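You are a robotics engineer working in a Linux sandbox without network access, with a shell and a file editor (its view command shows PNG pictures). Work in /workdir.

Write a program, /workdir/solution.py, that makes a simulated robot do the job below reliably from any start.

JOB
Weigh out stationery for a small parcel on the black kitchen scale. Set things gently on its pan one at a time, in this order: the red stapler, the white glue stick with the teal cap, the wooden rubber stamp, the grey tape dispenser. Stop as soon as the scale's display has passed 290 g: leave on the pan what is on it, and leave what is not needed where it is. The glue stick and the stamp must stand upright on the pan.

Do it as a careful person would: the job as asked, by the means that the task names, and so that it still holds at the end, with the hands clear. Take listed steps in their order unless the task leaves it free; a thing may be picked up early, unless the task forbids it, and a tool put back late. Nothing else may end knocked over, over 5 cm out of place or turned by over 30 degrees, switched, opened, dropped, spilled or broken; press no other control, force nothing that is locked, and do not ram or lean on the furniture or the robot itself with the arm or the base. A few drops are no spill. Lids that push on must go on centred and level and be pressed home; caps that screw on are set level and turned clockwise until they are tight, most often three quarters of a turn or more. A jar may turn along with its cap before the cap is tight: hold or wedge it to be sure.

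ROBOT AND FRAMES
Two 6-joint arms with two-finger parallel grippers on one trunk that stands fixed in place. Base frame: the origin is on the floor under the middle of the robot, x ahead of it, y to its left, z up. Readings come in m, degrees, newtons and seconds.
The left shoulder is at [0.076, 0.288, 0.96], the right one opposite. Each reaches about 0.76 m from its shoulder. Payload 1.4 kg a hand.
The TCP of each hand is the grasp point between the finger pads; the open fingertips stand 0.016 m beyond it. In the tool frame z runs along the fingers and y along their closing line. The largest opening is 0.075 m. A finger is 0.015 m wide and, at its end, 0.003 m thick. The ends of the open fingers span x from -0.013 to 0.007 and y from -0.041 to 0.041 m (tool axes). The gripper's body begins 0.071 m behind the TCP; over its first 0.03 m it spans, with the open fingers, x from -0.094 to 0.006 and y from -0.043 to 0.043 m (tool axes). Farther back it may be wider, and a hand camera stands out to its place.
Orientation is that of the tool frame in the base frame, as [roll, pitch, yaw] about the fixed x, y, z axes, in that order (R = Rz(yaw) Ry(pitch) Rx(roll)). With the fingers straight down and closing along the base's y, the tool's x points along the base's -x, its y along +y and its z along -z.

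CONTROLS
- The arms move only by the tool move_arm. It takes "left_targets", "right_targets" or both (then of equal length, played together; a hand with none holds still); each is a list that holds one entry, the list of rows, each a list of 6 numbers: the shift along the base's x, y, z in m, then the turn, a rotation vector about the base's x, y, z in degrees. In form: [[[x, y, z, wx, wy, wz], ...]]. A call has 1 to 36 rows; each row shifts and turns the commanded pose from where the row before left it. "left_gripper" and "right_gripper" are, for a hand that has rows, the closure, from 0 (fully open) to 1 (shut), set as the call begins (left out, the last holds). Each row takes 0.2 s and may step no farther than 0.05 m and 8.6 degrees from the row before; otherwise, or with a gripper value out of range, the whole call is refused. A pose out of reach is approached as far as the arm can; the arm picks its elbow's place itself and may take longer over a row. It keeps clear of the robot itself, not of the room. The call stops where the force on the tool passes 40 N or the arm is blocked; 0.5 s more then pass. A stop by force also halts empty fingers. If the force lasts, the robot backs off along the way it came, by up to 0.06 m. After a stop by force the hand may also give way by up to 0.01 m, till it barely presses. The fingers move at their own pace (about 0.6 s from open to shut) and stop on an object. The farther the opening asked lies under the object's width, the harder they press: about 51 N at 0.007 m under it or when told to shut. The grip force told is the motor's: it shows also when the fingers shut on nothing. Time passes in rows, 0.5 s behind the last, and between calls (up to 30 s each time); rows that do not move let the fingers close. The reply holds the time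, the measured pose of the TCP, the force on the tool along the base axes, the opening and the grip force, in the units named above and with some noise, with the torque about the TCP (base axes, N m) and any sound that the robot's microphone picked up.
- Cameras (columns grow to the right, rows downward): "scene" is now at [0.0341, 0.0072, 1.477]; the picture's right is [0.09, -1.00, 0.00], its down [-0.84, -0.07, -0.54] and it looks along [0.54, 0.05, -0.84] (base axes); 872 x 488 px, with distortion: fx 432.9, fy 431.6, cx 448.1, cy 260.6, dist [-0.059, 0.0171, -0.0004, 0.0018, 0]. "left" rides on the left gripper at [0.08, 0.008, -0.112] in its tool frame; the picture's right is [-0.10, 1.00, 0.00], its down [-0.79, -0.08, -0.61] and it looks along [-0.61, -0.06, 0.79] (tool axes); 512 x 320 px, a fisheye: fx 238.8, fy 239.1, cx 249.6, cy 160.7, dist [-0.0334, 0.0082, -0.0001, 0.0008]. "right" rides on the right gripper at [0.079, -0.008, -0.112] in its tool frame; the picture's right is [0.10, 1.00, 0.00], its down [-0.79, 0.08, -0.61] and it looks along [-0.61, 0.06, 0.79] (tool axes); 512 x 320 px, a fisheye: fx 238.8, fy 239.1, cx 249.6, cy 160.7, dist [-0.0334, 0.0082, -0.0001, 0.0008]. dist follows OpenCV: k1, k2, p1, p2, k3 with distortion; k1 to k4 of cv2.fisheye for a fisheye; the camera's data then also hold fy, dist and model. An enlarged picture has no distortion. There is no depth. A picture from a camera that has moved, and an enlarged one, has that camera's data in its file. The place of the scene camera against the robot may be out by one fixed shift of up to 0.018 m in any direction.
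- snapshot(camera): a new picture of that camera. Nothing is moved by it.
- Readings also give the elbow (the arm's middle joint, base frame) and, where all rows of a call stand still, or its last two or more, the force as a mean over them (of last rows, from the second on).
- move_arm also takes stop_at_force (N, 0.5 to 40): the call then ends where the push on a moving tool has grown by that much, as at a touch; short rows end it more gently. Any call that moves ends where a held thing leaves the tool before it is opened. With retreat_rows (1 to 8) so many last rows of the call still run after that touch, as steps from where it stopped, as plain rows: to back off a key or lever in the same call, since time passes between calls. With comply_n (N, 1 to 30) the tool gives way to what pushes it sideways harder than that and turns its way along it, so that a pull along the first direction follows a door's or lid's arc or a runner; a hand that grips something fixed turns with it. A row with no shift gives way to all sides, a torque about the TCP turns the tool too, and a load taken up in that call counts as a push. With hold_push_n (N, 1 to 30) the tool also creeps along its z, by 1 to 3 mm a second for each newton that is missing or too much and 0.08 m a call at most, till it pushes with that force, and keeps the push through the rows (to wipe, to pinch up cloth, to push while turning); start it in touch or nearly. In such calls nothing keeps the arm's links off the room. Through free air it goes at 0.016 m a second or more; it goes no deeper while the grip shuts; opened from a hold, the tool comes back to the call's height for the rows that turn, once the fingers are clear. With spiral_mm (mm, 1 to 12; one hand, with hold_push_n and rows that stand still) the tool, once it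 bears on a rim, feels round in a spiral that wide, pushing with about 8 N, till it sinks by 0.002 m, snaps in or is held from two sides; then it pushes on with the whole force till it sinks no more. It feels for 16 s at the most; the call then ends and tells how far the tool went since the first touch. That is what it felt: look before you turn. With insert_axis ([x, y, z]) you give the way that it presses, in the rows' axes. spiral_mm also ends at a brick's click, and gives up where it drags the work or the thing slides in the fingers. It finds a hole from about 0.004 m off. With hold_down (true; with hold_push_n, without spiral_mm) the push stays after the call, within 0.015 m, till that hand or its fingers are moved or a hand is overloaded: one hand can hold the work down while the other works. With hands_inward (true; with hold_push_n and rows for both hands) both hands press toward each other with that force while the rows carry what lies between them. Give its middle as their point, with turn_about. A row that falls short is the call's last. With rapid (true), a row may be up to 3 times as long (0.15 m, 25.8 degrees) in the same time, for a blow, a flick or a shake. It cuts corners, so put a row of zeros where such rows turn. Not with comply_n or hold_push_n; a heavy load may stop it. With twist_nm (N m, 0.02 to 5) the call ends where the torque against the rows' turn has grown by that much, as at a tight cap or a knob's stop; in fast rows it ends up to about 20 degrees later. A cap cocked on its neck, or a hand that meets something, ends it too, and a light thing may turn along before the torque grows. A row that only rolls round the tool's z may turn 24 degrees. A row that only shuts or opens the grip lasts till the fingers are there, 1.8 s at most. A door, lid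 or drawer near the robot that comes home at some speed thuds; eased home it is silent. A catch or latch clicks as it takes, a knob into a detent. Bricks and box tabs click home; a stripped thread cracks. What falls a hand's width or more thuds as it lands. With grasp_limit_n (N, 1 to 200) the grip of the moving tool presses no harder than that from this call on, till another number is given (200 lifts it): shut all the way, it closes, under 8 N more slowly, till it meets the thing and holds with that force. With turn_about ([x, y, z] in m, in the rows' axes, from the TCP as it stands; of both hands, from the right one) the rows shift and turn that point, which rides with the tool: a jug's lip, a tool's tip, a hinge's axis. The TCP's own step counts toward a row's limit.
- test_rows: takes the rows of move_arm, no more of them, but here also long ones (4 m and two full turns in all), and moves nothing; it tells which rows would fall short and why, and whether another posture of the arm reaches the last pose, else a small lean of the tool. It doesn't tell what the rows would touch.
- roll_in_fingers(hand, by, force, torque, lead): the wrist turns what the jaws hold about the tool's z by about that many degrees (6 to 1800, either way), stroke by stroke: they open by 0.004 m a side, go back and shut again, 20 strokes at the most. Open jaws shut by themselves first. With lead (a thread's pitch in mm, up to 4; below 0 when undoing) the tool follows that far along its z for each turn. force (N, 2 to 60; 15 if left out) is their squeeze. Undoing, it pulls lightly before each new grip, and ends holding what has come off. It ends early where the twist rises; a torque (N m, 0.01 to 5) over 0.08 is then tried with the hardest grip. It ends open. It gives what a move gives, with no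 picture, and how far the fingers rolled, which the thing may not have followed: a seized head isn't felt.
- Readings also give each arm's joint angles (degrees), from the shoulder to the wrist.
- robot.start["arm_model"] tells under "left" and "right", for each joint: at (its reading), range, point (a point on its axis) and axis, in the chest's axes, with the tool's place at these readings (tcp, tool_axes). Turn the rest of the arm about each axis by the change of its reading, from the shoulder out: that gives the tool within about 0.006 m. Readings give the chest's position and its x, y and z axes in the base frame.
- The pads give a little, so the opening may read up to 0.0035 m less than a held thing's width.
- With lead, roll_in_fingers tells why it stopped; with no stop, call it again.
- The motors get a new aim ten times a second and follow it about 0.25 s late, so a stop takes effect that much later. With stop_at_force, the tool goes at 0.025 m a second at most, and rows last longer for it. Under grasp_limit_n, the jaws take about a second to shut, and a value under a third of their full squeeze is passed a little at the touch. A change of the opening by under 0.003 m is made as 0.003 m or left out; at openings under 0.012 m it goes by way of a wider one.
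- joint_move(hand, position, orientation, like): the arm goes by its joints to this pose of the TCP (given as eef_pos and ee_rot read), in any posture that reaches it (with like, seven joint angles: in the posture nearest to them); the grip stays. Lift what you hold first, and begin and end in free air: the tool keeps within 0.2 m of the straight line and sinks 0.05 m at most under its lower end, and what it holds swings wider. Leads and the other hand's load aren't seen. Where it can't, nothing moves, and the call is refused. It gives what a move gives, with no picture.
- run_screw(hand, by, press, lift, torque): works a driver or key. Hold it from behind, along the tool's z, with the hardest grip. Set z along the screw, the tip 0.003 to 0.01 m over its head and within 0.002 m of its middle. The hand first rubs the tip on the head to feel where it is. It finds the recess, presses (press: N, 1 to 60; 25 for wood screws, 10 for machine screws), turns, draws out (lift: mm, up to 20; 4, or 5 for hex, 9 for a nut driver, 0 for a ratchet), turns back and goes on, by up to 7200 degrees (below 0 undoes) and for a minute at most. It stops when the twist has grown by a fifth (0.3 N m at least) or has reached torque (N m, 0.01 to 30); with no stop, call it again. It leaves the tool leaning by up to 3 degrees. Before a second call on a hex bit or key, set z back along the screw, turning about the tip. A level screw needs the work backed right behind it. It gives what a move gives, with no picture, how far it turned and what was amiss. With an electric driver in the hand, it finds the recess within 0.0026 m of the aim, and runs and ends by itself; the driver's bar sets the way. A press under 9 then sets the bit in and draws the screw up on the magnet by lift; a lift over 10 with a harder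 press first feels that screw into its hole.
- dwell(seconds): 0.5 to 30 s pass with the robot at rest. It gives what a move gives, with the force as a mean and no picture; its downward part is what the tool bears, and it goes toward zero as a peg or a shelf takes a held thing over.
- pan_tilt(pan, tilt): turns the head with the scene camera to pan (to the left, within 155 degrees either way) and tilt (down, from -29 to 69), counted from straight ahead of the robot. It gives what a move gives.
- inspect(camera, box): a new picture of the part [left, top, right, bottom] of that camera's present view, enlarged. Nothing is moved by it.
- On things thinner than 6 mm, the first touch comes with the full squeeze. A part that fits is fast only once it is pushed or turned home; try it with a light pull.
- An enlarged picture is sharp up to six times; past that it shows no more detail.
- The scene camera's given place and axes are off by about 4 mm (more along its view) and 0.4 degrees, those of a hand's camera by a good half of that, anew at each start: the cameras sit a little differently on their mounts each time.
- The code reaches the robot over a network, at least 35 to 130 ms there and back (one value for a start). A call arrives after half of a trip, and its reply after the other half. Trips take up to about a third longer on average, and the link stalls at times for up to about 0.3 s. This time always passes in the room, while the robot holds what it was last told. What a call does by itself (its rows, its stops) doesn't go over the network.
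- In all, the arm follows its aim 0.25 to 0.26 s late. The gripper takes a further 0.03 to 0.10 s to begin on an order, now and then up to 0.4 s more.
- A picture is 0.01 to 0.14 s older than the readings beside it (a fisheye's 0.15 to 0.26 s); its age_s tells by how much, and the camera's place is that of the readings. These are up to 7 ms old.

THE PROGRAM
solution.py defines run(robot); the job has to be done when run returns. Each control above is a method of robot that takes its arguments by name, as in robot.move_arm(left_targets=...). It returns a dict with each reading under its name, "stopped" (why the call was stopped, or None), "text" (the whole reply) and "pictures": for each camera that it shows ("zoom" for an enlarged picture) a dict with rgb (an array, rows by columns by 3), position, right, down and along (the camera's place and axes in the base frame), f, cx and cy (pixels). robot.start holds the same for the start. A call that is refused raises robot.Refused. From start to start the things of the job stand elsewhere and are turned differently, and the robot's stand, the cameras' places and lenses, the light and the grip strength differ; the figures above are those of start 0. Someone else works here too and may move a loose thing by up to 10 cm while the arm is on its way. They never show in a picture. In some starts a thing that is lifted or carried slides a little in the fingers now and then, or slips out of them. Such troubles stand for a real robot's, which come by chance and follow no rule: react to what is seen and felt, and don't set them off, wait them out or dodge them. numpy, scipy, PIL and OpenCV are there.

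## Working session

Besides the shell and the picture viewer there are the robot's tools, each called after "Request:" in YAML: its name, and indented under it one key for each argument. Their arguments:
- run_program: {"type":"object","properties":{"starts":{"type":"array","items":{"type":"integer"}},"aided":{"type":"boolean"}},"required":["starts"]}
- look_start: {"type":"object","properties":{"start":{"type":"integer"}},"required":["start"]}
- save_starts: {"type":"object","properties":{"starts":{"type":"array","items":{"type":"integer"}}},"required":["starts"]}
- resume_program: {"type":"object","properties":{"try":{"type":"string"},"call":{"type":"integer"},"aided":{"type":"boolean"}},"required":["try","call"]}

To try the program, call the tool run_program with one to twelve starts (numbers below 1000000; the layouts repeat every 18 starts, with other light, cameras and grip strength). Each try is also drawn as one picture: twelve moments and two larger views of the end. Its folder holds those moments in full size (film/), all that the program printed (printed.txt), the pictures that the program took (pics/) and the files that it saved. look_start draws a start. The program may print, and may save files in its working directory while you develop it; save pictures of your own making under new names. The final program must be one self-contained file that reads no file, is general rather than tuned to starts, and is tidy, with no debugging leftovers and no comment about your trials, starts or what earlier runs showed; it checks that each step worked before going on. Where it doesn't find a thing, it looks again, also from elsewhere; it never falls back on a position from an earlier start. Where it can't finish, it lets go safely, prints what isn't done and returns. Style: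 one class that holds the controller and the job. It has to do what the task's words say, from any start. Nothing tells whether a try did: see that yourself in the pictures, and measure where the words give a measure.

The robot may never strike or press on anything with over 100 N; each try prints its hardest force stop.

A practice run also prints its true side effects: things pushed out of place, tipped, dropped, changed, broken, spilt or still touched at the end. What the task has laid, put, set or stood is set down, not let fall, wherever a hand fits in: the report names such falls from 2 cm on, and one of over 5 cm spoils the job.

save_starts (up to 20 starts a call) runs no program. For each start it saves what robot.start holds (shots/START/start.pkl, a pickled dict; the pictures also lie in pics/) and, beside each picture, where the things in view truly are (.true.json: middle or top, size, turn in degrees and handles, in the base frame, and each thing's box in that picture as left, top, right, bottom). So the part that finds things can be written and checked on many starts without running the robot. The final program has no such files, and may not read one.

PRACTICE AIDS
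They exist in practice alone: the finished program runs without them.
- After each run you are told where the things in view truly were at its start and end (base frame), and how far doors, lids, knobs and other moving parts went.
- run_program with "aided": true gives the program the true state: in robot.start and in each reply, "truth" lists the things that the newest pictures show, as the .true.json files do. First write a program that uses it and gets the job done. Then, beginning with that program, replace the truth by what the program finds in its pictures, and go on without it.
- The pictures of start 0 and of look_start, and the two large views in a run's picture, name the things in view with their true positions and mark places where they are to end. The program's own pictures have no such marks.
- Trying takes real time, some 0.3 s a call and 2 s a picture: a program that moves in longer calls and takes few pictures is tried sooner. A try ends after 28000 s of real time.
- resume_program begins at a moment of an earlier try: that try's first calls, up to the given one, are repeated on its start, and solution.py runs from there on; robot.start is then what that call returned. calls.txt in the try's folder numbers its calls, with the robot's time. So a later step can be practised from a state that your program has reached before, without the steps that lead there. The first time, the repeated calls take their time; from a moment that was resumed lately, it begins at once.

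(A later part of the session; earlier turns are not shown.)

```bash
cd /workdir; sed -n 1,420p src/cls.py
```

```text
class Weigher:
    """The robot's controller and the job. A step that doesn't work out raises RuntimeError."""

    def __init__(self, robot):
        start = robot.start
        self.robot, self.reading, self.lenses = robot, dict(start), start['pictures']
        self.arms = {hand: describe_arm(start['arm_model'][hand], start['chest position']) for hand in HANDS}
        self.aims = {hand: self.read_pose(hand) for hand in HANDS}
        self.mounts = {hand: inverse(self.aims[hand]) @ camera_pose(self.lenses[hand]) for hand in HANDS}
        self.leads = {hand: np.zeros(6) for hand in HANDS}      # of the joints' commands, against friction
        self.errors = dict.fromkeys(HANDS)
        self.head = camera_pose(self.lenses['scene'])
        self.desk = USUAL_DESK_HEIGHT
        self.poses = {}             # where each thing was last seen
        self.lost = set(SHAPES)     # things whose place isn't known just now
        self.begun = []             # things that belong on the pan
        self.held = None            # name of the thing in the fingers
        self.hold = None            # its pose in the tool frame
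        self.hand = None            # the hand at work; the other one is parked

    # ------------------------------------------------------------- the job

    def run(self):
        trouble, failures = 'things do not stay in their places', 0
        for _ in range(ROUNDS):
            try:
                self.clear_hands()
                self.survey()
                name = self.next_thing()
                if name is None:
                    return
                self.calibrate()
                self.take(name)
                self.deliver()
                failures = 0
            except (RuntimeError, self.robot.Refused) as error:
                trouble, failures = error, failures + 1
                if failures == PATIENCE:
                    break
                print(f'Starting over: {trouble}.')
        self.give_up(trouble)

    def next_thing(self):
        """The thing to bring to the pan now, or None when there is nothing more to do."""
        for name in [SCALE] + self.begun:
            self.make_sure_of(name)
        amiss = [name for name in self.begun if not self.is_placed(name)]
        if amiss:
            return amiss[0]
        grams = self.weigh()
        print(f'The display reads {grams} g.')
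        if grams > LIMIT:
            return None
        if len(self.begun) == len(ORDER):
            print(f'Not done: everything is on the pan, and the display has not passed {LIMIT} g.')
            return None
        self.begun.append(ORDER[len(self.begun)])
        return self.next_thing() if self.begun[-1] == ORDER[-1] else self.begun[-1]

    def off_place(self, name, T):
        """How far a thing at T, in the scale's frame, is from its place; all move up when the last thing is needed."""
        return np.linalg.norm(T[..., :2, 3] - HANDLING[name]['places'][ORDER[-1] in self.begun], axis=-1)

    def fits_pan(self, name, T, slack):
        if ORDER[-1] in self.begun:
            return on_pan(name, T, slack + 0.011) & (self.off_place(name, T) < slack + 0.005)
        return on_pan(name, T, slack)

    def is_placed(self, name):
        T = inverse(self.poses[SCALE]) @ self.poses[name]
        return self.fits_pan(name, T, 0.007) and lean(T) < 10

    def give_up(self, trouble):
        try:
            self.clear_hands()
        except (RuntimeError, self.robot.Refused) as error:
            print(f'The hands are not clear: {error}.')
        print(f'Not done: the display was not seen to pass {LIMIT} g; {trouble}.')
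        for name in self.begun:
            if name in self.lost or not self.is_placed(name):
                print(f'The {name} is not known to be in its place on the pan.')

    # ------------------------------------------------- taking and setting down

    def is_sideways(self, name):
        """Whether the fingers close on a thing's top and base."""
        return abs(self.hold[1, 2]) > 0.7 if self.held == name else on_side(name, self.poses[name])

    def handling(self, name):
        return ON_SIDE if self.is_sideways(name) else HANDLING[name]

    def take(self, name):
        """Grips a thing, planning anew whenever it turns out to lie differently."""
        self.make_sure_of(name)
        for _ in range(4):
            hand, grasp = self.plan(name)
            if self.hand not in (None, hand):
                self.clear_hands()
            self.hand = hand
            self.travel(hand, self.above(hand, grasp))
            if self.close_in(hand, name, grasp):
                break
        else:
            raise RuntimeError(f'the {name} does not stay where it is seen')
        point = pose(grip_point(name, self.poses[name]))
        grip = inverse(self.tool(hand)) @ self.poses[name] @ point
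        self.move(hand, [], rest=6, grasp_limit_n=self.handling(name)['force'], **{f'{hand}_gripper': 1.0})
        grip[1, 3] = 0                  # the pads centre it
        if self.is_sideways(name):      # and its base settles flat against one of them
            grip = stepped(grip, np.r_[0, 0, 0, np.cross(grip[:3, 2], [0, grip[1, 2], 0])])
        self.held, self.hold = name, grip @ inverse(point)
        self.check_grip(hand)

    def close_in(self, hand, name, grasp):
        """Brings the open fingers round a thing by sight; False if the plan no longer fits."""
        offset = inverse(self.poses[name]) @ grasp
        self.review(self.look('scene'), set(SHAPES) - {name})
        opening = self.widest_opening(hand, name, grasp)
        self.open(hand, opening)
        target = grasp
        for height in (0.05, 0, 0, 0):
            view = self.look(hand)
            self.spot(view, name)
            before, target = target, self.poses[name] @ offset
            if apart(target, grasp) > 0.02 or self.room(hand, name, target, opening) < 0.004:
                return False
            if apart(target, self.tool(hand)) < 0.003 and apart(target, before) < 0.003:
                return True
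            self.settle(hand, raised(target, height))
        return apart(target, self.tool(hand)) < 0.006

    def deliver(self):
        """Lifts the held thing, carries it by stages, looking at it after each, and sets it down."""
        hand, name, goal = self.hand, self.held, None
        self.settle(hand, raised(self.tool(hand), CARRY_HEIGHT), pace=0.01)
        for _ in range(16):
            self.look_round(hand)
            goal, route = self.plan_carrying(hand, name, goal)
            step = step_between(self.poses[name], goal)
            if np.hypot(*step[:2]) > 0.006 or np.linalg.norm(step[3:]) > np.radians(4):
                self.move(hand, route[:STAGE if len(route) > 1.5 * STAGE else None], pace=0.012)
            elif step[2] < -1.5 * CARRY_HEIGHT:
                self.settle(hand, raised(goal, 0.01) @ inverse(self.hold), pace=0.008)
            else:
                self.lower(hand, goal)
                self.check_hold(self.look(hand), hand)
                if np.linalg.norm(step_between(self.poses[name], goal)[3:5]) < np.radians(6):
                    return self.release(hand)
                self.settle(hand, raised(self.tool(hand), CARRY_HEIGHT), pace=0.008)
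        raise RuntimeError(f'the {name} does not get to its place')

    def lower(self, hand, goal):
        """Creeps down until the display shows the touch; without its help, until just past the goal."""
        empty = self.read_display('scene') if self.floor_under(self.held, goal) > self.desk else None
        target = goal @ inverse(self.hold)
        self.settle(hand, raised(target, 0.005), pace=0.005, tries=1)
        for _ in range(6 if empty is None else 12):
            height = self.tool(hand)[2, 3] - target[2, 3]
            grams = None if empty is None else self.read_display('scene')
            if height < -0.001 if grams is None else grams > empty + HANDLING[self.held]['touch']:
                return
            if height < -0.012 or self.reading[f'{hand}_force'][2] > 12:
                return
            self.move(hand, [raised(target, height - 0.002)], rest=0)

    def release(self, hand):
        name, tool = self.held, self.tool(hand)
        opening = self.widest_opening(hand, name, tool)
        self.held = None
        self.lost.add(name)
        self.open(hand, opening)
        if apart(drawn_back(tool), tool) > 0.01:
            self.move(hand, [drawn_back(tool)], pace=0.004)

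    def check_grip(self, hand):
        name, width = self.held, self.opening(hand)
        if width < 0.7 * HANDLING[name]['width'] or 'left the tool' in (self.reading['stopped'] or ''):
            self.held = None
            self.lost.add(name)
            raise RuntimeError(f'the {name} is not in the fingers')
        self.poses[name] = self.tool(hand) @ self.hold

    def clear_hands(self):
        """Sets down whatever is held where it is, lets go, and parks."""
        if self.held:
            floor = self.floor_under(self.held, self.poses[self.held])
            drop = resting(SHAPES[self.held], self.poses[self.held], floor)[2, 3] - self.poses[self.held][2, 3]
            self.move(self.hand, [raised(self.tool(self.hand), drop - 0.004)], pace=0.004, stop_at_force=8)
            self.release(self.hand)
        for hand, side in HANDS.items():
            parked = pose((0.2, 0.39 * side, 1), pointing(0, 0))
            if apart(self.tool(hand), parked) > 0.03:
                if self.opening(hand) < 0.02 or self.reading[f'{hand}_grip_force'] > 3:
                    self.open(hand, 0.06)
                self.travel(hand, parked)
        self.hand = None

    # ------------------------------------------------------------- planning

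    def plan(self, name):
        """The hand and the grasp with which to bring a thing to the pan, or else to a handier place."""
        T = self.poses[name]
        own = [prism(apply(T, points), bearing(T[:3, 0])) for _, points in SHAPES[name]]
        grasps, awkwardness = grasps_of(name, T)
        options = []
        for hand in HANDS:
            costs = awkwardness + self.pose_costs(hand, name, grasps)
            costs += np.linalg.norm(T[:3, 3] - self.arms[hand]['base']) / 0.08
            costs[clearance(*self.spheres(hand, grasps, FULL_OPENING), own) < 0.001] = np.inf
            options += [(cost, hand, grasp) for cost, grasp in zip(costs, grasps) if cost < np.inf]
        options.sort(key=lambda option: option[0])
        for goals, goal_costs in self.goals(name):
            best, tried = (np.inf, None, None), []
            for cost, hand, grasp in options:
                kind = hand, *np.round(grasp[2, :3], 2)
                if cost + goal_costs.min(initial=np.inf) < best[0] and tried.count(kind) < 2:
                    tried.append(kind)
                    more, _, route = self.placing(hand, name, inverse(grasp) @ T, goals, goal_costs, best[0] - cost)
                    if cost + more < best[0] and self.in_reach(hand, grasp, route):
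                        best = cost + more, hand, grasp
            if best[1]:
                return best[1:]
        self.lost.add(name)
        raise RuntimeError(f'there is no way to move the {name}')

    def plan_carrying(self, hand, name, goal):
        """The goal of the held thing and the tool's route to it; an earlier goal is kept while it can be."""
        kept = [] if goal is None else [(goal[None], np.zeros(1))]
        for goals, costs in chain(kept, self.goals(name)):
            cost, goal, route = self.placing(hand, name, self.hold, goals, costs)
            if cost < np.inf:
                return goal, route
        raise RuntimeError(f'there is no place for the {name}')

    def goals(self, name):
        """Poses to set a thing down in, with their costs: on the pan, or else on the desk, to take it anew."""
        T, scale, shape, stands = self.poses[name], self.poses[SCALE], SHAPES[name], HANDLING[name]['stands']
        length = np.ptp(corners(shape), axis=0) @ [1, -1, 0]
        if not self.is_sideways(name):
            x, y, yaw = combinations(*np.linspace(-0.06, 0.06, 13) + PAN_MIDDLE[:, None], np.arange(0, 360, 10))
            goals = pose(np.c_[x, y, np.full_like(x, PAN_TOP)], turn('z', yaw))
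            costs = self.off_place(name, goals) / 0.012 + 40 * length * abs(np.sin(np.radians(yaw)))
            fitting = self.fits_pan(name, goals, 0)
            yield scale @ goals[fitting], costs[fitting]
        x, y, yaw = combinations(np.arange(0.3, 0.56, 0.025), np.arange(-0.35, 0.36, 0.025), np.arange(0, 360, 30))
        crosswise = 40 * length * abs(np.sin(np.radians(yaw)))
        leans = np.copysign(RIGHTING_LEANS, T[2, 1]) if self.is_sideways(name) else [0]
        attitudes = [(turn('x', angle), crosswise) for angle in leans]
        if lean(T) > 45:    # a thing that has to stand is easiest to raise with its top slanting toward the robot
            as_it_lies = turn('z', -bearing(T[:3, 2 if stands else 0])) @ T[:3, :3]
            attitudes.append((as_it_lies, 8 * abs(np.cos(np.radians(yaw)) + 0.5) if stands else crosswise))
        for attitude, costs in attitudes:
            goals = resting(shape, pose(np.c_[x, y, 0 * x], turn('z', yaw) @ attitude), self.desk)
            free = clearance(apply(goals, lattice(shape) * [1, 1, 0.1]), 0, self.floors()[:1]) > 0.03
            yield goals[free], (costs + np.hypot(x - 0.42, y - scale[1, 3]) / 0.03)[free]

    def placing(self, hand, name, hold, goals, costs, limit=np.inf):
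        """The cheapest of the goals for a thing held so: the cost, the goal and the tool's route."""
        costs = costs + np.linalg.norm(step_between(self.poses[name], goals)[:, 3:], axis=1) / 1.5
        goals, costs = goals[costs < limit], costs[costs < limit]
        costs += self.pose_costs(hand, name, goals @ inverse(hold))
        if self.is_sideways(name):
            costs += self.pose_costs(hand, name, drawn_back(goals @ inverse(hold)))
        goals, costs = goals[costs < limit], costs[costs < limit]
        costs += crowding(clearance(apply(goals, lattice(SHAPES[name])), 0, self.obstacles(name)) + 0.003)
        costs += 2 * self.hides_display(hand, goals @ inverse(hold))
        best = np.inf, None, None
        for k in np.argsort(costs)[:8]:
            if costs[k] < min(limit, best[0]):
                cost, route = self.route(hand, name, hold, goals[k])
                if costs[k] + cost < best[0]:
                    best = costs[k] + cost, goals[k], route
        return best

    def route(self, hand, name, hold, goal):
        """The best low way to carry a thing to over its goal: the cost and the tool's poses."""
        shape, obstacles = SHAPES[name], self.obstacles(name) + self.floors()
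        step = step_between(self.poses[name], goal)
        length = np.hypot(*step[:2])
        share = np.linspace(0, 1, 3 + int(max(length, 0.12 * np.linalg.norm(step[3:])) / 0.012))[:, None]
        bulges = np.array([0, 0.15, -0.15, 0.3, -0.3, 0.5, -0.5])
        aside = bulges[:, None, None] * 4 * share * (1 - share) * np.r_[np.cross(UP, step[:3]), 0, 0, 0]
        ways = resting(shape, stepped(self.poses[name], (share * step + aside).reshape(-1, 6)), self.desk)
        tools = ways @ inverse(hold)
        lifts = np.maximum(lift_needed(apply(ways, lattice(shape)), 0, obstacles),
                           lift_needed(*self.spheres(hand, tools, self.handling(name)['width']), obstacles))
        lifts = maximum_filter1d(lifts.reshape(len(bulges), -1), 3) + CARRY_HEIGHT
        tools = raised(tools, lifts.ravel())
        costs = np.maximum(lifts.max(axis=1) - 0.04, 0) / 0.008 + 15 * length * bulges ** 2
        costs += 0.3 * self.strain(hand, tools, 1).reshape(lifts.shape).mean(axis=1)
        return costs.min(), tools.reshape(*lifts.shape, 4, 4)[np.argmin(costs)]

    def pose_costs(self, hand, name, tools):
        """What it costs to come straight down into these tool poses, the fingers just clear of the thing."""
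        costs = self.strain(hand, tools, 2 if self.held else 7) + 0.3 * self.strain(hand, self.above(hand, tools), 1)
        opening, fine = self.handling(name)['width'] + 0.013, costs < np.inf
        costs[fine] += crowding(self.room(hand, name, tools[fine], opening))
        return costs

    def strain(self, hand, tools, least):
        """How awkward tool poses are for an arm; infinite with fewer than least degrees to spare."""
        arm = self.arms[hand]
        angles = posture(arm, self.as_read(hand, tools))[0]
        spare = np.degrees((arm['play'] - abs(wrapped(angles - arm['middle']))).min(axis=-1))
        spare = np.minimum(spare, 0.6 * (np.degrees(angles[..., 2]) - LEAST_BEND))
        return np.where(spare > least, (np.maximum(25 - spare, 0) / 10) ** 2, np.inf)

    def spheres(self, hand, tools, opening):
        """Centres and radii of spheres that cover the hand and the outer part of its arm."""
        centres, radii = hand_spheres(opening)
        _, points, axes = posture(self.arms[hand], tools)
        shoulder, elbow, fourth, wrist = np.moveaxis(points[..., 1:5, :], -2, 0)
        crank = elbow + 0.06 * np.cross(unit(fourth - elbow), axes[..., 1, :])
        arm = np.stack([*np.linspace(shoulder, elbow, 6)[3:], *np.linspace(crank, fourth, 6),
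                        wrist + 0.045 * axes[..., 4, :]], axis=-2)
        return np.concatenate([apply(tools, centres), arm], axis=-2), np.r_[radii, np.full(10, 0.045)]

    def obstacles(self, name):
        """Prisms round the robot's body and round the things, but for the scale and the one named."""
        prisms = list(BODY)
        for other, T in self.poses.items():
            if other not in (name, SCALE):
                shape = SHAPES[other]
                parts = [points for _, points in shape] if HANDLING[other]['stands'] else [corners(shape)]
                prisms += [prism(apply(T, points), bearing(T[:3, 0])) for points in parts]
        return prisms

    def floors(self):
        """Prisms for the scale and for the desk."""
        T = self.poses[SCALE]
        return [prism(apply(T, corners(SHAPES[SCALE])), bearing(T[:3, 0])), prism(apply(T, lathe((2000, 0))))]

    def room(self, hand, name, tools, opening):
        """The gap round the robot at these tool poses; it may come nearer to the floors than to the things."""
        spheres = self.spheres(hand, tools, opening)
        return np.minimum(clearance(*spheres, self.obstacles(name)), clearance(*spheres, self.floors()) + 0.005)

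    def hides_display(self, hand, tools):
        centres, radii = self.spheres(hand, tools, 0.04)
        display = apply(self.poses[SCALE], [middle(DISPLAY)])[0]
        off_line = np.linalg.norm(np.cross(centres - display, unit(self.head[:3, 3] - display)), axis=-1)
        return (off_line < radii + 0.025).any(axis=-1)

    def widest_opening(self, hand, name, tool):
        openings = np.minimum(self.handling(name)['width'] + np.array([0.05, 0.035, 0.024, 0.018, 0.013]), FULL_OPENING)
        gaps = [min(self.room(hand, name, tool, opening), 0.012) for opening in openings]
        return openings[np.argmax(np.round(gaps, 3))]

    def above(self, hand, tools):
        """Tool poses raised until the hand passes over everything, and drawn in where the arm is stretched."""
        centres, radii = hand_spheres(FULL_OPENING)
        lowest = (apply(tools, centres)[..., 2] - radii).min(axis=-1)
        tools = raised(tools, np.maximum(self.desk + TRAVEL_HEIGHT - lowest, 0))
        points = posture(self.arms[hand], self.as_read(hand, tools))[1]
        span = points[..., 3, :] - points[..., 1, :]
        excess = np.linalg.norm(span, axis=-1, keepdims=True) - 0.96 * sum(self.arms[hand]['lengths'][1:3])
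        return pose(tools[..., :3, 3] - np.maximum(excess, 0) * unit(span) * [1, 1, 0], tools[..., :3, :3])

    def way_over(self, hand, target):
        """Tool poses that lead straight up, and then over everything to a pose."""
        ends = self.as_read(hand, np.array([self.above(hand, self.tool(hand)), target]))
        return [*self.above(hand, self.as_true(hand, swing(self.arms[hand], *ends)))[:-1], target]

    def in_reach(self, hand, grasp, route):
        """Whether the arm can come down to a grasp, follow a route and get away again."""
        coming, going = self.way_over(hand, self.above(hand, grasp)), drawn_back(route[-1])
        waypoints = [*coming, grasp, *route[::-(1 + len(route) // 22)][::-1], going, self.above(hand, going)]
        rows = as_rows(np.array([self.aims[hand], *self.as_read(hand, np.array(waypoints))]))
        return 'fall short' not in self.robot.test_rows(**{f'{hand}_targets': [rows]})['text']

    # --------------------------------------------------------------- seeing

    def look(self, camera, around=None):
        """An enlarged picture round some points, or else of all that matters to that camera."""
        lens = self.lenses[camera]
        place = self.head if camera == 'scene' else self.tool(camera) @ self.mounts[camera]
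        if around is not None:
            box = box_round(lens, place, around)
        elif camera == 'scene':
            box = box_round(lens, place, np.column_stack(combinations(*WORK_AREA.T, [self.desk, self.desk + 0.1])))
        else:
            box = (np.tile(lens['rgb'].shape[1::-1], 2) * [0.2, 0, 0.78, 0.72]).astype(int).tolist()
        picture = self.robot.inspect(camera=camera, box=box)['pictures']['zoom']
        if camera == 'scene':
            place = camera_pose(picture)
            robot = [centre + radius * BALL for hand in HANDS
                     for centre, radius in zip(*self.spheres(hand, self.tool(hand), self.opening(hand)))]
        else:
            parts = [points for _, points in fingers(self.opening(camera))] + [PALM]
            robot = [apply(self.tool(camera), points) for points in parts]
        return dict(name=camera, camera=place, f=picture['f'], centre=np.array([picture['cx'], picture['cy']]),
                    rgb=picture['rgb'], layers=layers(picture['rgb'], desk_white(picture['rgb'])), robot=robot)

    def sight_of(self, view, name):
        """The view, marked with what may hide a thing."""
        others = [apply(T, points) for other, T in self.poses.items() if other not in {name, SCALE} | self.lost
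                  for _, points in SHAPES[other]]
        return behind(view, view['robot'] + others)

    def turn_head(self, pan, tilt):
        self.robot.pan_tilt(pan=pan, tilt=tilt)
        self.head = camera_pose(self.robot.snapshot(camera='scene')['pictures']['scene'])

    def survey(self):
        if SCALE in self.lost:
            self.turn_head(*HEAD_POSES[0])
        self.review(self.look('scene'), SHAPES)

    def review(self, view, names):
        """Checks that things are where they were, and looks for those that aren't."""
        for name in SHAPES:
            if name in names and name not in self.lost:
                seen = follow(self.sight_of(view, name), SHAPES[name], self.poses[name], spread(6, 2, 0.7, 3), 0.01)
                if seen['visible'] > 0.4 and (seen['match'] < 0.4 or apart(seen['pose'], self.poses[name]) > 0.009):
                    self.lost.add(name)
            if name in names and name in self.lost and (name == SCALE or SCALE in self.poses):
                self.find(view, name)

    def find(self, view, name):
        """Looks closely at the patches of a thing's colour, those near its last place first."""
```

```bash
cd /workdir; sed -n 420,690p src/cls.py
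```

```text
        """Looks closely at the patches of a thing's colour, those near its last place first."""
        spots = colour_spots(view, SHAPES[name], self.desk)
        if name in self.poses:
            spots = spots[np.argsort(np.linalg.norm(spots - self.poses[name][:3, 3], axis=1))]
        least = 0.5 if name in self.poses else 0.3      # a faint sight is better than none, to keep clear of
        size, best, found = np.ptp(corners(SHAPES[name]), axis=0).max(), 0.72 * least, None
        for spot in spots:
            if best < 0.65:
                close = self.look('scene', spot + (0.6 * size + 0.06) * BALL) if view['name'] == 'scene' else view
                seen = self.recognise(self.sight_of(close, name), name, spot)
                if seen['match'] > least and seen['match'] * seen['visible'] > best:
                    best, found = seen['match'] * seen['visible'], seen['pose']
        if found is not None:
            self.poses[name] = found
            self.lost.discard(name)
            if name == SCALE:
                self.poses[name], self.desk = pose(found[:3, 3], turn('z', bearing(found[:3, 0]))), found[2, 3]

    def recognise(self, view, name, spot):
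        """The best fit of a thing, lying in any way, whose colour shows at spot."""
        shape, fits = SHAPES[name], []
        reach = 0.5 * np.ptp(shape[0][1], axis=0).max() + 0.015
        doubt = spread(15, 2 if SCALE in self.poses else 30, 0.7, 10)
        for attitude in ATTITUDES[name]:
            rotations = turn('z', np.arange(0, 360, 10)) @ turn('xy', attitude)
            guesses = [align(view, shape, self.seated(view, name, pose(spot - R @ middle(shape[:1]), R)), reach)
                       for R in rotations]
            for _, T in sorted(guesses, key=lambda guess: -guess[0])[:4]:
                fits.append(follow(view, shape, self.seated(view, name, T), doubt, 0.01))
        best = max(fits, key=lambda seen: seen['support'] * seen['match'])
        if best['match'] < 0.6 and name != SCALE:
            askew = follow(view, shape, best['pose'], spread(10, 6, 10, 10), 0.01)
            return askew if askew['match'] > max(0.65, best['match'] + 0.15) else best
        return best

    def seated(self, view, name, T):
        """T slid along the line of sight until the thing rests on the scale or the desk."""
        ray = apply(T, [middle(SHAPES[name][:1])])[0] - view['camera'][:3, 3]
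        for floor in (self.desk + PAN_TOP, self.desk):
            slid = pose(T[:3, 3] + ray / ray[2] * (resting(SHAPES[name], T, floor) - T)[2, 3], T[:3, :3])
            if self.floor_under(name, slid) == floor:
                break
        return slid

    def floor_under(self, name, T):
        if name == SCALE:
            return self.desk
        local = apply(inverse(self.poses[SCALE]) @ T, [middle(SHAPES[name])])[0]
        return self.desk + PAN_TOP * (abs(local[:2]) < corners(SHAPES[SCALE])[:, :2].max(axis=0)).all()

    def make_sure_of(self, name):
        """Looks for a lost thing with the head turned other ways, and then with the hands."""
        if name not in self.lost:
            return
        self.clear_hands()
        for head in (*HEAD_POSES[1:], HEAD_POSES[0]):
            if name in self.lost or head == HEAD_POSES[0]:
                self.turn_head(*head)
                self.review(self.look('scene'), self.lost | {name})
        if name in self.lost and name != SCALE:
            self.calibrate()
            for hand, side in HANDS.items():
                for x, y in ((0.33, 0.3), (0.52, 0.3), (0.52, 0.08), (0.33, 0.08)):
                    if name in self.lost:
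                        self.travel(hand, pose((x, y * side, self.desk + 0.24), pointing(0, 30)))
                        self.find(self.look(hand), name)
                self.clear_hands()
        if name in self.lost:
            raise RuntimeError(f'the {name} is nowhere to be seen')

    def spot(self, view, name):
        """Takes a thing's pose from a hand's picture."""
        doubt = spread(4, 1, 0.2, 3) if self.is_sideways(name) else spread(8, 4, 1, 4)
        seen = follow(self.sight_of(view, name), SHAPES[name], self.poses[name], doubt, 0.02)
        if seen['match'] > 0.45:
            self.poses[name] = seen['pose']
            return
        self.lost.add(name)
        self.find(view, name)
        if name in self.lost:
            raise RuntimeError(f'the {name} is not where it was')

    def look_round(self, hand):
        """While carrying: checks the other things, the arm's errors and the hold."""
        self.review(self.look('scene'), set(SHAPES) - {self.held})
        view = self.look(hand)
        self.check_hold(view, hand)
        self.sight_scale(view, hand, self.read_pose(hand), spread(6, 6, 1.5, 1.5), 0.015)
        self.poses[self.held] = self.tool(hand) @ self.hold

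    def check_hold(self, view, hand):
        """Measures how the held thing sits in the fingers; it may have slid or swung between the pads."""
        name, tool = self.held, self.tool(hand)
        if self.is_sideways(name):      # the grip bends it out of shape
            return
        view = dict(self.sight_of(view, name), camera=self.mounts[hand])
        shape = [(colour, points - inverse(self.hold)[:3, 3]) for colour, points in SHAPES[name]]
        expected, swing = pose(rotation=self.hold[:3, :3]), HANDLING[name]['swing']
        seen = follow(view, shape, expected, np.r_[0.003, 0.001, 0.003, np.radians([swing, 3, swing])], 0.008)
        if seen['match'] < 0.6:
            starts = pose(rotation=turn('y', [-40, -25, -12, 0, 12, 25, 40])) @ expected
            doubt = np.r_[0.008, 0.002, 0.008, np.radians([3 * swing, 10, 3 * swing])]
            other = max((follow(view, shape, T, doubt, 0.02) for T in starts), key=lambda fitted: fitted['support'])
            seen = other if other['support'] > 1.2 * seen['support'] else seen
        if seen['match'] > 0.35:
            self.hold = seen['pose'] @ inverse(expected) @ self.hold
        self.poses[name] = tool @ self.hold

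    def read_display(self, camera):
        """The grams that the display shows, or None if it can't be read from here."""
        scale = self.poses[SCALE]
        view = behind(self.look(camera, apply(scale, middle(DISPLAY) + 0.07 * BALL * [0.8, 1, 0])), [])
        seen = follow(view, DISPLAY, scale, spread(5, 10, 0.5, 1), 0.02)
        if seen['match'] < 0.75 or seen['visible'] < 0.95:
            return None
        low, high = corners(DISPLAY).min(axis=0), corners(DISPLAY).max(axis=0)
        face = np.column_stack(combinations(*map(np.linspace, high, low, (96, 240, 1))))
        pixels = project(view, apply(seen['pose'], face)).reshape(96, 240, 2)
        return read_number(sample(view['rgb'].astype(np.float32).mean(axis=2), pixels))

    def weigh(self):
        """A steady reading of the display, from the head or else from a hand."""
        for camera in ('scene', *HANDS):
            if camera != 'scene':
                self.calibrate()
                self.travel(camera, self.viewpoints(camera, apply(self.poses[SCALE], [middle(DISPLAY)])[0])[0])
            readings = [self.read_display(camera)]
            while len(readings) < 5 and (readings[-1] is None or readings.count(readings[-1]) < 2):
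                self.robot.dwell(seconds=0.5)
                readings.append(self.read_display(camera))
            self.clear_hands()
            if readings[-1] is not None and readings.count(readings[-1]) > 1:
                return readings[-1]
        raise RuntimeError('the display cannot be read')

    # ----------------------------------------------------- the arms' errors

    def calibrate(self):
        """Lets each hand look at its fingers and at the scale from several sides."""
        for hand in HANDS:
            if self.errors[hand]:
                continue
            scale, views = self.poses[SCALE], []
            for viewpoint in self.viewpoints(hand, scale[:3, 3]):
                self.travel(hand, viewpoint)
                views.append((self.look(hand), self.read_pose(hand)))
            self.clear_hands()
            self.survey()
            if self.poses[SCALE] is not scale or SCALE in self.lost:
                raise RuntimeError('the scale has moved')
            shape, doubt = fingers(self.opening(hand)), spread(2.3, 2.3, 0.25, 0.25)
            fits = [follow(behind(dict(view, camera=self.mounts[hand]), []), shape, pose(), doubt, 0.01)
                    for view, _ in views]
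            shifts = [seen['pose'][:3, 3] for seen in fits if seen['match'] > 0.2]
            if shifts:
                self.mounts[hand][:3, 3] -= np.median(shifts, axis=0)
            for view, read in views:
                self.sight_scale(view, hand, read, spread(30, 30, 5, 5), 0.09)
            if not self.errors[hand] or len(self.errors[hand]['sightings']) < 3:
                self.errors[hand] = None
                raise RuntimeError(f'the {hand} hand has no good sight of the scale')

    def viewpoints(self, hand, target):
        """Up to six unlike tool poses from which a hand's camera sees a point, the handiest first."""
        heading, tilt, distance = combinations(np.arange(-45, 46, 15), np.arange(5, 56, 10), (0.3, 0.34, 0.38, 0.42))
        rotations = pointing(heading + bearing(target - self.arms[hand]['base']), tilt)
        offsets = self.mounts[hand][:3, 3] + distance[:, None] * unit(np.array([-0.25, 0, 1]))
        tools = pose(target - (rotations @ offsets[..., None])[..., 0], rotations)
        costs = self.strain(hand, tools, 8) + crowding(self.room(hand, SCALE, tools, FULL_OPENING) - 0.03)
        costs += 10 * distance + abs(heading) / 45 + abs(tilt - 25) / 30
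        costs[tools[:, 2, 3] < self.above(hand, tools)[:, 2, 3]] = np.inf
        order = [k for k in np.argsort(costs) if costs[k] < np.inf]
        if not order:
            raise RuntimeError(f'the {hand} hand cannot look at the scale')
        angles, chosen = posture(self.arms[hand], tools)[0], order[:1]
        for _ in range(5):
            chosen.append(min(order, key=lambda k: likeness(wrapped(angles[k] - angles[chosen]), 0).max()))
        return tools[chosen]

    def sight_scale(self, view, hand, read, doubt, reach):
        """Learns an arm's error from where its camera sees the scale; read is the tool's pose as it was read."""
        believed, scale = self.as_true(hand, read), self.poses[SCALE]
        view = dict(self.sight_of(view, SCALE), camera=believed @ self.mounts[hand])
        seen = follow(view, SHAPES[SCALE], scale, doubt, reach)
        if seen['match'] < 0.65 or seen['visible'] < 0.3 or SCALE in self.lost:
            return
        lever = np.eye(6)
        lever[:3, 3:] = np.cross(np.eye(3), believed[:3, 3] - scale[:3, 3]).T
        error = step_between(read, scale @ inverse(seen['pose']) @ believed) - lever @ seen['step']
        covariance = 4 * lever @ seen['covariance'] @ lever.T + np.diag(spread(0.5, 0.5, 0.1, 0.1) ** 2)
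        earlier = self.errors[hand]['sightings'] if self.errors[hand] else []
        self.errors[hand] = explain(earlier + [(*error_modes(self.arms[hand], read), error, covariance)])

    def error_at(self, hand, read):
        known = self.errors[hand]
        if not known:
            return np.zeros(read.shape[:-2] + (6,))
        angles, modes = error_modes(self.arms[hand], read)
        return known['offsets'] @ modes + likeness(angles, known['angles']) @ known['rests']

    def as_true(self, hand, read):
        return stepped(read, self.error_at(hand, read))

    def as_read(self, hand, true):
        return stepped(true, -self.error_at(hand, stepped(true, -self.error_at(hand, true))))

    # --------------------------------------------------------------- moving

    def read_pose(self, hand):
        return pose(self.reading[f'{hand}_eef_pos'], turn('xyz', self.reading[f'{hand}_ee_rot']))

    def opening(self, hand):
        return self.reading[f'{hand}_grip_width']

    def tool(self, hand):
        """Where the tool truly is."""
        return self.as_true(hand, self.read_pose(hand))

    def move(self, hand, waypoints, pace=0.033, catch_up=1.0, rest=1, **options):
        """Takes the tool through true poses, making good that share of its present lag, and rests some rows."""
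        rows = []
        if len(waypoints):
            start = stepped(self.aims[hand], catch_up * step_between(self.aims[hand], self.read_pose(hand)))
            path = subdivided(np.array([start, *self.as_read(hand, np.array(waypoints))]), pace)
            angles, modes = error_modes(self.arms[hand], path)
            leads = [self.leads[hand]]
            for change in np.diff(angles, axis=0):
                leads.append(np.clip(leads[-1] + 4 * change, -DRAG, DRAG))
            rows = as_rows(stepped(path, np.einsum('kj,kjs->ks', leads, modes[:, :6])))
            self.aims[hand], self.leads[hand] = path[-1], leads[-1]
        rows += [[0.0] * 6] * rest
        for first in range(0, len(rows), 36):
            self.reading = self.robot.move_arm(**{f'{hand}_targets': [rows[first:first + 36]]}, **options)
            if self.reading['stopped']:
                self.aims[hand], self.leads[hand] = self.read_pose(hand), np.zeros(6)
            if self.held and hand == self.hand:
                self.check_grip(hand)
            if self.reading['stopped']:
                if 'stop_at_force' in options:
                    return
                raise RuntimeError(self.reading['stopped'])
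        if catch_up and apart(self.aims[hand], self.read_pose(hand)) > 0.035:
            self.move(hand, [self.tool(hand)], catch_up=0)      # the command comes back to the hand
            raise RuntimeError(f'the {hand} hand does not get where it is sent')

    def settle(self, hand, target, pace=0.02, tries=3):
        """Moves to a pose and makes good what the soft joints leave."""
        self.move(hand, [target], pace)
        for _ in range(tries):
            if apart(self.tool(hand), target) < 0.002:
                break
            self.move(hand, [target], pace, catch_up=0.7)

    def travel(self, hand, target):
        """Takes the empty hand straight up, and over everything to a pose, where it opens."""
        clear, *way = self.way_over(hand, target)
        if self.tool(hand)[2, 3] < clear[2, 3] - 0.015:
            self.move(hand, [clear], pace=0.02, rest=0)
        self.move(hand, way, **{f'{hand}_gripper': 0.0})

    def open(self, hand, opening):
        self.move(hand, [], rest=3, **{f'{hand}_gripper': float(1 - opening / FULL_OPENING)})


def run(robot):
    Weigher(robot).run()
```

```bash
cd /workdir; cat build.sh src/debug.py src/inject.py src/plots.py; ls runs | tail -20; ls runs/023_start340042 runs/023_start340042/film; cat runs/023_start340042/printed.txt; sed -n 55,135p runs/023_start340042/calls.txt | cut -c1-170
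```

```text
#!/bin/bash
# build.sh [debug | staged]
cd /workdir
cat src/head.py src/cls.py > src/main.py
if [ "$1" = debug ]; then cat src/main.py src/debug.py > solution.py
elif [ "$1" = staged ]; then cat src/main.py src/debug.py src/inject.py src/plots.py > solution.py
else cp src/main.py solution.py; fi
python3 -c "import ast;ast.parse(open('solution.py').read())" && wc -l solution.py


# ---- debugging tail (not part of the final program)
import pickle, time, traceback
np.set_printoptions(precision=1, suppress=True, linewidth=200)
LOG = open('log.txt', 'w'); RECORD = []; STATE = dict(w=None, n=0, truth={})
def log(*a):
    print('%6.1f' % STATE['w'].reading.get('clock', 0), *a, file=LOG, flush=True)
def mm(step): return '[%s | %s]' % (' '.join('%.1f' % v for v in step[:3] * 1000), ' '.join('%.1f' % v for v in np.degrees(step[3:])))
def brief(T):
    return '(%.3f %.3f %.3f yaw %.0f lean %.1f)' % (*T[:3, 3], bearing(T[:3, 0]), lean(T))
def name_of(shape):
    if shape is DISPLAY: return 'display'
    for n, s in SHAPES.items():
        if s is shape or (len(s) == len(shape) and s[0][0] == shape[0][0] and len(s[0][1]) == len(shape[0][1])): return n
    return 'fingers'
_follow = follow
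def follow(view, shape, T, doubt, reach):
    seen = _follow(view, shape, T, doubt, reach)
    if not STATE.get('quiet'):
        log('    fit #%d %s %s m%.2f v%.2f s%.0f' % (view['id'], view['name'], name_of(shape), seen['match'], seen['visible'], seen['support']), mm(step_between(T, seen['pose'])))
        RECORD.append(dict(id=view['id'], camera=view['camera'], what=name_of(shape), shape=shape, T=T, doubt=doubt, reach=reach, pose=seen['pose'], match=seen['match'],
                           free=cv2.imencode('.png', np.uint16(np.minimum(view['free'], 9) * 1000))[1]))
    return seen
VIEWS = {}; MOVES = []
class Spy:
    def __init__(s, robot): s.r = robot; s.start = robot.start; s.Refused = robot.Refused
    def __getattr__(s, k):
        f = getattr(s.r, k)
        def call(**a):
            r = f(**a); STATE['n'] += 1
            for t in r.get('truth') or []: STATE['truth'][t['name']] = t
            if k == 'test_rows' and 'fall short' in r['text']: log('   test_rows', r['text'][:200])
            if k == 'move_arm': MOVES.append((a, {x: y for x, y in r.items() if x not in ('truth', 'text', 'pictures')}, STATE['w'].held))
            if r.get('stopped'): log('   STOPPED', r['stopped'])
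            return r
        return call
class Debug(Weigher):
    def look(s, camera, around=None):
        v = super().look(camera, around); v['id'] = STATE['n']
        VIEWS[v['id']] = {k: x for k, x in v.items() if k not in ('layers', 'robot')}
        VIEWS[v['id']].update(poses=dict(s.poses), desk=s.desk, rgb=cv2.imencode('.png', v['rgb'])[1], robot=v['robot'])
        return v
    def versus(s, name):
        t, S = STATE['truth'].get(name), STATE['truth'].get('kitchen scale')
        if not t or not S or name not in s.poses or 'yaw' not in t: return ''
        own = apply(s.poses[name], [middle(SHAPES[name])])[0] - s.poses[SCALE][:3, 3]
        return 'vs truth %s yaw %.0f tilt %s' % ((own - t['centre'] + S['centre'])[:2] * 1000, (bearing(s.poses[name][:3, 0]) - t['yaw'] + 180) % 360 - 180, t.get('tilt'))
    def recognise(s, view, name, spot):
        STATE['quiet'] = True; seen = super().recognise(view, name, spot); STATE['quiet'] = False
        log('   recognise #%d %s at %s m%.2f v%.2f s%.0f' % (view['id'], name, np.round(spot * 1000), seen['match'], seen['visible'], seen['support']), brief(seen['pose']))
        RECORD.append(dict(id=view['id'], camera=view['camera'], what=name, shape=SHAPES[name], spot=spot, pose=seen['pose'], match=seen['match'],
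                           free=cv2.imencode('.png', np.uint16(np.minimum(view['free'], 9) * 1000))[1]))
        return seen
    def find(s, view, name):
        super().find(view, name); log('  find', name, 'LOST' if name in s.lost else s.versus(name))
    def plan(s, name):
        t = time.process_time(); hand, g = super().plan(name)
        head = bearing(np.cross(g[:3, 1], UP))
        log('PLAN', name, hand, brief(s.poses[name]), 'heading %.0f tilt %.0f' % (head, np.degrees(np.arctan2(g[:3, 2] @ turn('z', head)[:, 0], -g[2, 2]))), '%.1fs' % (time.process_time() - t))
        return hand, g
    def plan_carrying(s, hand, name, goal):
        goal, route = super().plan_carrying(hand, name, goal)
        log('  carry', brief(s.poses[name]), s.versus(name), '-> scale', brief(inverse(s.poses[SCALE]) @ goal), len(route), 'top %.0f' % (1000 * (apply(route @ s.hold, corners(SHAPES[name]))[..., 2].min(1).max() - s.desk)))
        return goal, route
    def move(s, hand, waypoints, pace=0.033, catch_up=1.0, rest=1, **o):
        try: super().move(hand, waypoints, pace, catch_up, rest, **o)
        finally:
            log('   move', hand, len(waypoints), np.round(s.tool(hand)[:3, 3] * 1000), 'miss', mm(step_between(s.aims[hand], s.read_pose(hand))), 'w %.1f f %.0f' % (s.reading[hand + '_grip_width'] * 1000, s.reading[hand + '_grip_force']), 'F', s.reading[hand + '_force'])
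    def sight_scale(s, view, hand, read, doubt, reach):
        before = s.error_at(hand, read); super().sight_scale(view, hand, read, doubt, reach)
        log('   sight', hand, len(s.errors[hand]['sightings']) if s.errors[hand] else 0, 'error', mm(s.error_at(hand, read)), 'change', mm(s.error_at(hand, read) - before))
    def calibrate(s):
        old = {h: m.copy() for h, m in s.mounts.items()}; todo = not all(s.errors.values()); super().calibrate()
        if todo: log('MOUNTS', [(s.mounts[h] - old[h])[:3, 3] * 1000 for h in HANDS], [np.degrees(s.errors[h]['offsets'][:6]) for h in HANDS])
    def read_display(s, camera):
        STATE['quiet'] = False; g = super().read_display(camera); log('   display', camera, g); return g
    def spot(s, view, name):
        super().spot(view, name); log('  spot', brief(s.poses[name]), s.versus(name))
for _n in ('take', 'deliver', 'lower', 'release', 'survey', 'make_sure_of', 'close_in'):
    def _wrap(n):
        def f(s, *a):
            log(n.upper(), *[x for x in a if isinstance(x, str)])
            try: return getattr(Weigher, n)(s, *a)
            except RuntimeError as e: log('!!', n, e); raise
        return f
    setattr(Debug, _n, _wrap(_n))
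def run(robot):
    w = STATE['w'] = Debug(Spy(robot))
    try: w.run()
    except Exception: traceback.print_exc(file=LOG); raise
    finally:
        log('END cpu %.0f' % time.process_time()); pickle.dump((VIEWS, RECORD), open('views.pkl', 'wb'))
        pickle.dump((MOVES, {x: y for x, y in robot.start.items() if x != 'pictures'}), open('moves.pkl', 'wb'))


# ---- practice only: stage troubles, to try the recovery
import os, json
def edge_distance(w, T, name):
    c = apply(inverse(w.poses[SCALE]) @ T, [middle(SHAPES[name])])[..., 0, :2]
    return (abs(c) - [0.1095, 0.0845]).max(axis=-1)
class Staged(Debug):
    plot = []
    def due(s, kind, name=None):
        for p in s.plot:
            if p[0] == kind and (name is None or p[1] == name):
                s.plot.remove(p); log('STAGED', p); return p
    def plan_carrying(s, hand, name, goal):
        goal, route = super().plan_carrying(hand, name, goal)
        p = s.due('drop', name) or s.due('topple', name) or s.due('fail', name)
        if p:
            route = subdivided(route, 0.002); d = edge_distance(s, route @ s.hold, name)
            k = int(np.argmax(d < p[2])) if (d < p[2]).any() else len(d) - 1
            s.move(hand, route[list(range(0, k, 6)) + [k]], pace=0.012)
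            if p[0] == 'fail': raise RuntimeError('staged failure')
            if p[0] == 'topple':
                T = s.tool(hand) @ s.hold; tool = s.tool(hand)
                R = Rotation.from_rotvec(np.radians(p[3]) * tool[:3, 1] + np.radians(p[4]) * np.cross(tool[:3, 1], UP)).as_matrix()
                G = resting(SHAPES[name], pose(tool[:3, 3], R) @ pose(-tool[:3, 3]) @ T, s.floor_under(name, T) + 0.01)
                s.settle(hand, G @ inverse(s.hold), pace=0.012)
            s.held = None; s.lost.add(name); s.open(hand, 0.075)
            raise RuntimeError('staged slip')
        return goal, route
    def take(s, name):
        if s.due('stop', name): raise SystemExit
        p = s.due('moved', name)
        if p:
            T = s.poses[p[2]]; s.poses[p[2]] = pose(T[:3, 3] + [p[3], p[4], 0], turn('z', p[5]) @ T[:3, :3])
        return super().take(name)
    def close_in(s, hand, name, grasp):
        return super().close_in(hand, name, grasp)
    def read_display(s, camera):
        return None if camera == 'scene' and ['blind'] in s.plot else super().read_display(camera)
    def find(s, view, name):
        if view['name'] == 'scene' and ['hide', name] in s.plot and name not in s.begun[:-1] and not s.__dict__.get('shown'): return
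        super().find(view, name)
        if ['hide', name] in s.plot and name not in s.lost: s.shown = True
def run(robot):
    global LIMIT
    w = STATE['w'] = Staged(Spy(robot))
    key = '%.4f' % sum(robot.start['left_eef_pos'] + robot.start['right_eef_pos'])
    log('CWD', os.getcwd(), key)
    digits = ''.join(c if c.isdigit() else ' ' for c in os.getcwd().split('start')[-1]).split() if 'start' in os.getcwd() else []
    w.plot = list(PLOTS[int(digits[0]) // 18 % len(PLOTS)] if digits else PLOTS[int(robot.start['pictures']['scene']['rgb'].sum()) % len(PLOTS)])
    print('staged', w.plot)
    if ['limit'] in w.plot: LIMIT = 400
    try: w.run()
    except SystemExit: pass
    except Exception: traceback.print_exc(file=LOG); raise
    finally:
        log('END cpu %.0f' % time.process_time()); pickle.dump((VIEWS, RECORD), open('views.pkl', 'wb'))
PLOTS = [
 [['drop', 'stapler', 0.011], ['stop', 'glue stick']],
 [['drop', 'stapler', 0.012], ['stop', 'glue stick']],
 [['drop', 'stapler', 0.009], ['stop', 'glue stick']],
 [['drop', 'stapler', 0.013], ['stop', 'glue stick']],
]
020_start2182
021_start2179
021_start2182
021_start2191
021_start2208
022_start2184
022_start2186
022_start2193
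022_start2202
022_start2207
022_start2208
023_start300006
023_start310015
023_start320024
023_start330033
023_start340042
023_start350051
023_start360060
023_start370069
023_start380078
runs/023_start340042:
calls.txt
film
film.png
pics
printed.txt
solution.py

runs/023_start340042/film:
00_0s.png
01_9s.png
02_36s.png
03_51s.png
04_74s.png
05_85s.png
06_103s.png
07_109s.png
08_120s.png
09_126s.png
10_145s.png
11_160s.png
The display reads 0 g.
Starting over: the stapler is not in the fingers.
Starting over: there is no way to move the stapler.
Starting over: there is no way to move the stapler.
Starting over: there is no way to move the stapler.
Starting over: the stapler is not in the fingers.
Not done: the display was not seen to pass 290 g; there is no way to move the stapler.
The stapler is not known to be in its place on the pan.
55 88.1 s move_arm
56 89.3 s move_arm
57 90.3 s move_arm
58 91.3 s move_arm
59 91.5 s inspect
60 91.7 s inspect
61 92.0 s inspect
62 95.1 s move_arm
63 96.7 s move_arm
64 98.3 s move_arm
65 102.8 s move_arm
66 102.8 s inspect
67 103.0 s inspect
68 103.6 s inspect
69 104.2 s inspect
70 104.9 s inspect
71 106.6 s pan_tilt
72 106.7 s snapshot
73 106.9 s inspect
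74 107.0 s inspect
75 109.0 s pan_tilt
76 109.2 s snapshot
77 109.3 s inspect
78 109.5 s inspect
79 109.7 s inspect
80 110.3 s inspect
81 111.1 s inspect
82 113.2 s pan_tilt
83 113.4 s snapshot
84 113.5 s inspect
85 113.7 s inspect
86 115.7 s pan_tilt
87 115.8 s snapshot
88 115.9 s inspect
89 116.1 s inspect
90 116.3 s inspect
91 117.0 s inspect
92 117.6 s inspect
93 119.7 s pan_tilt
94 119.8 s snapshot
95 120.0 s inspect
96 120.2 s inspect
97 122.3 s pan_tilt
98 122.4 s snapshot
99 122.5 s inspect
100 122.7 s inspect
101 123.0 s inspect
102 123.6 s inspect
103 124.2 s inspect
104 126.4 s pan_tilt
105 126.5 s snapshot
106 126.6 s inspect
107 126.8 s inspect
108 128.9 s pan_tilt
109 129.0 s snapshot
110 129.1 s inspect
111 129.3 s test_rows
112 133.6 s move_arm
113 133.7 s inspect
114 135.0 s move_arm
115 135.1 s inspect
116 136.8 s move_arm
117 137.8 s move_arm
118 138.8 s move_arm
119 139.8 s move_arm
120 139.9 s inspect
121 141.4 s move_arm
122 142.4 s move_arm
123 142.5 s inspect
124 144.8 s move_arm
125 146.0 s move_arm
126 147.0 s move_arm
127 148.0 s move_arm
128 148.1 s inspect
129 148.4 s inspect
130 148.7 s inspect
131 151.0 s move_arm
132 152.6 s move_arm
133 154.2 s move_arm
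134 158.7 s move_arm
135 159.0 s inspect
```

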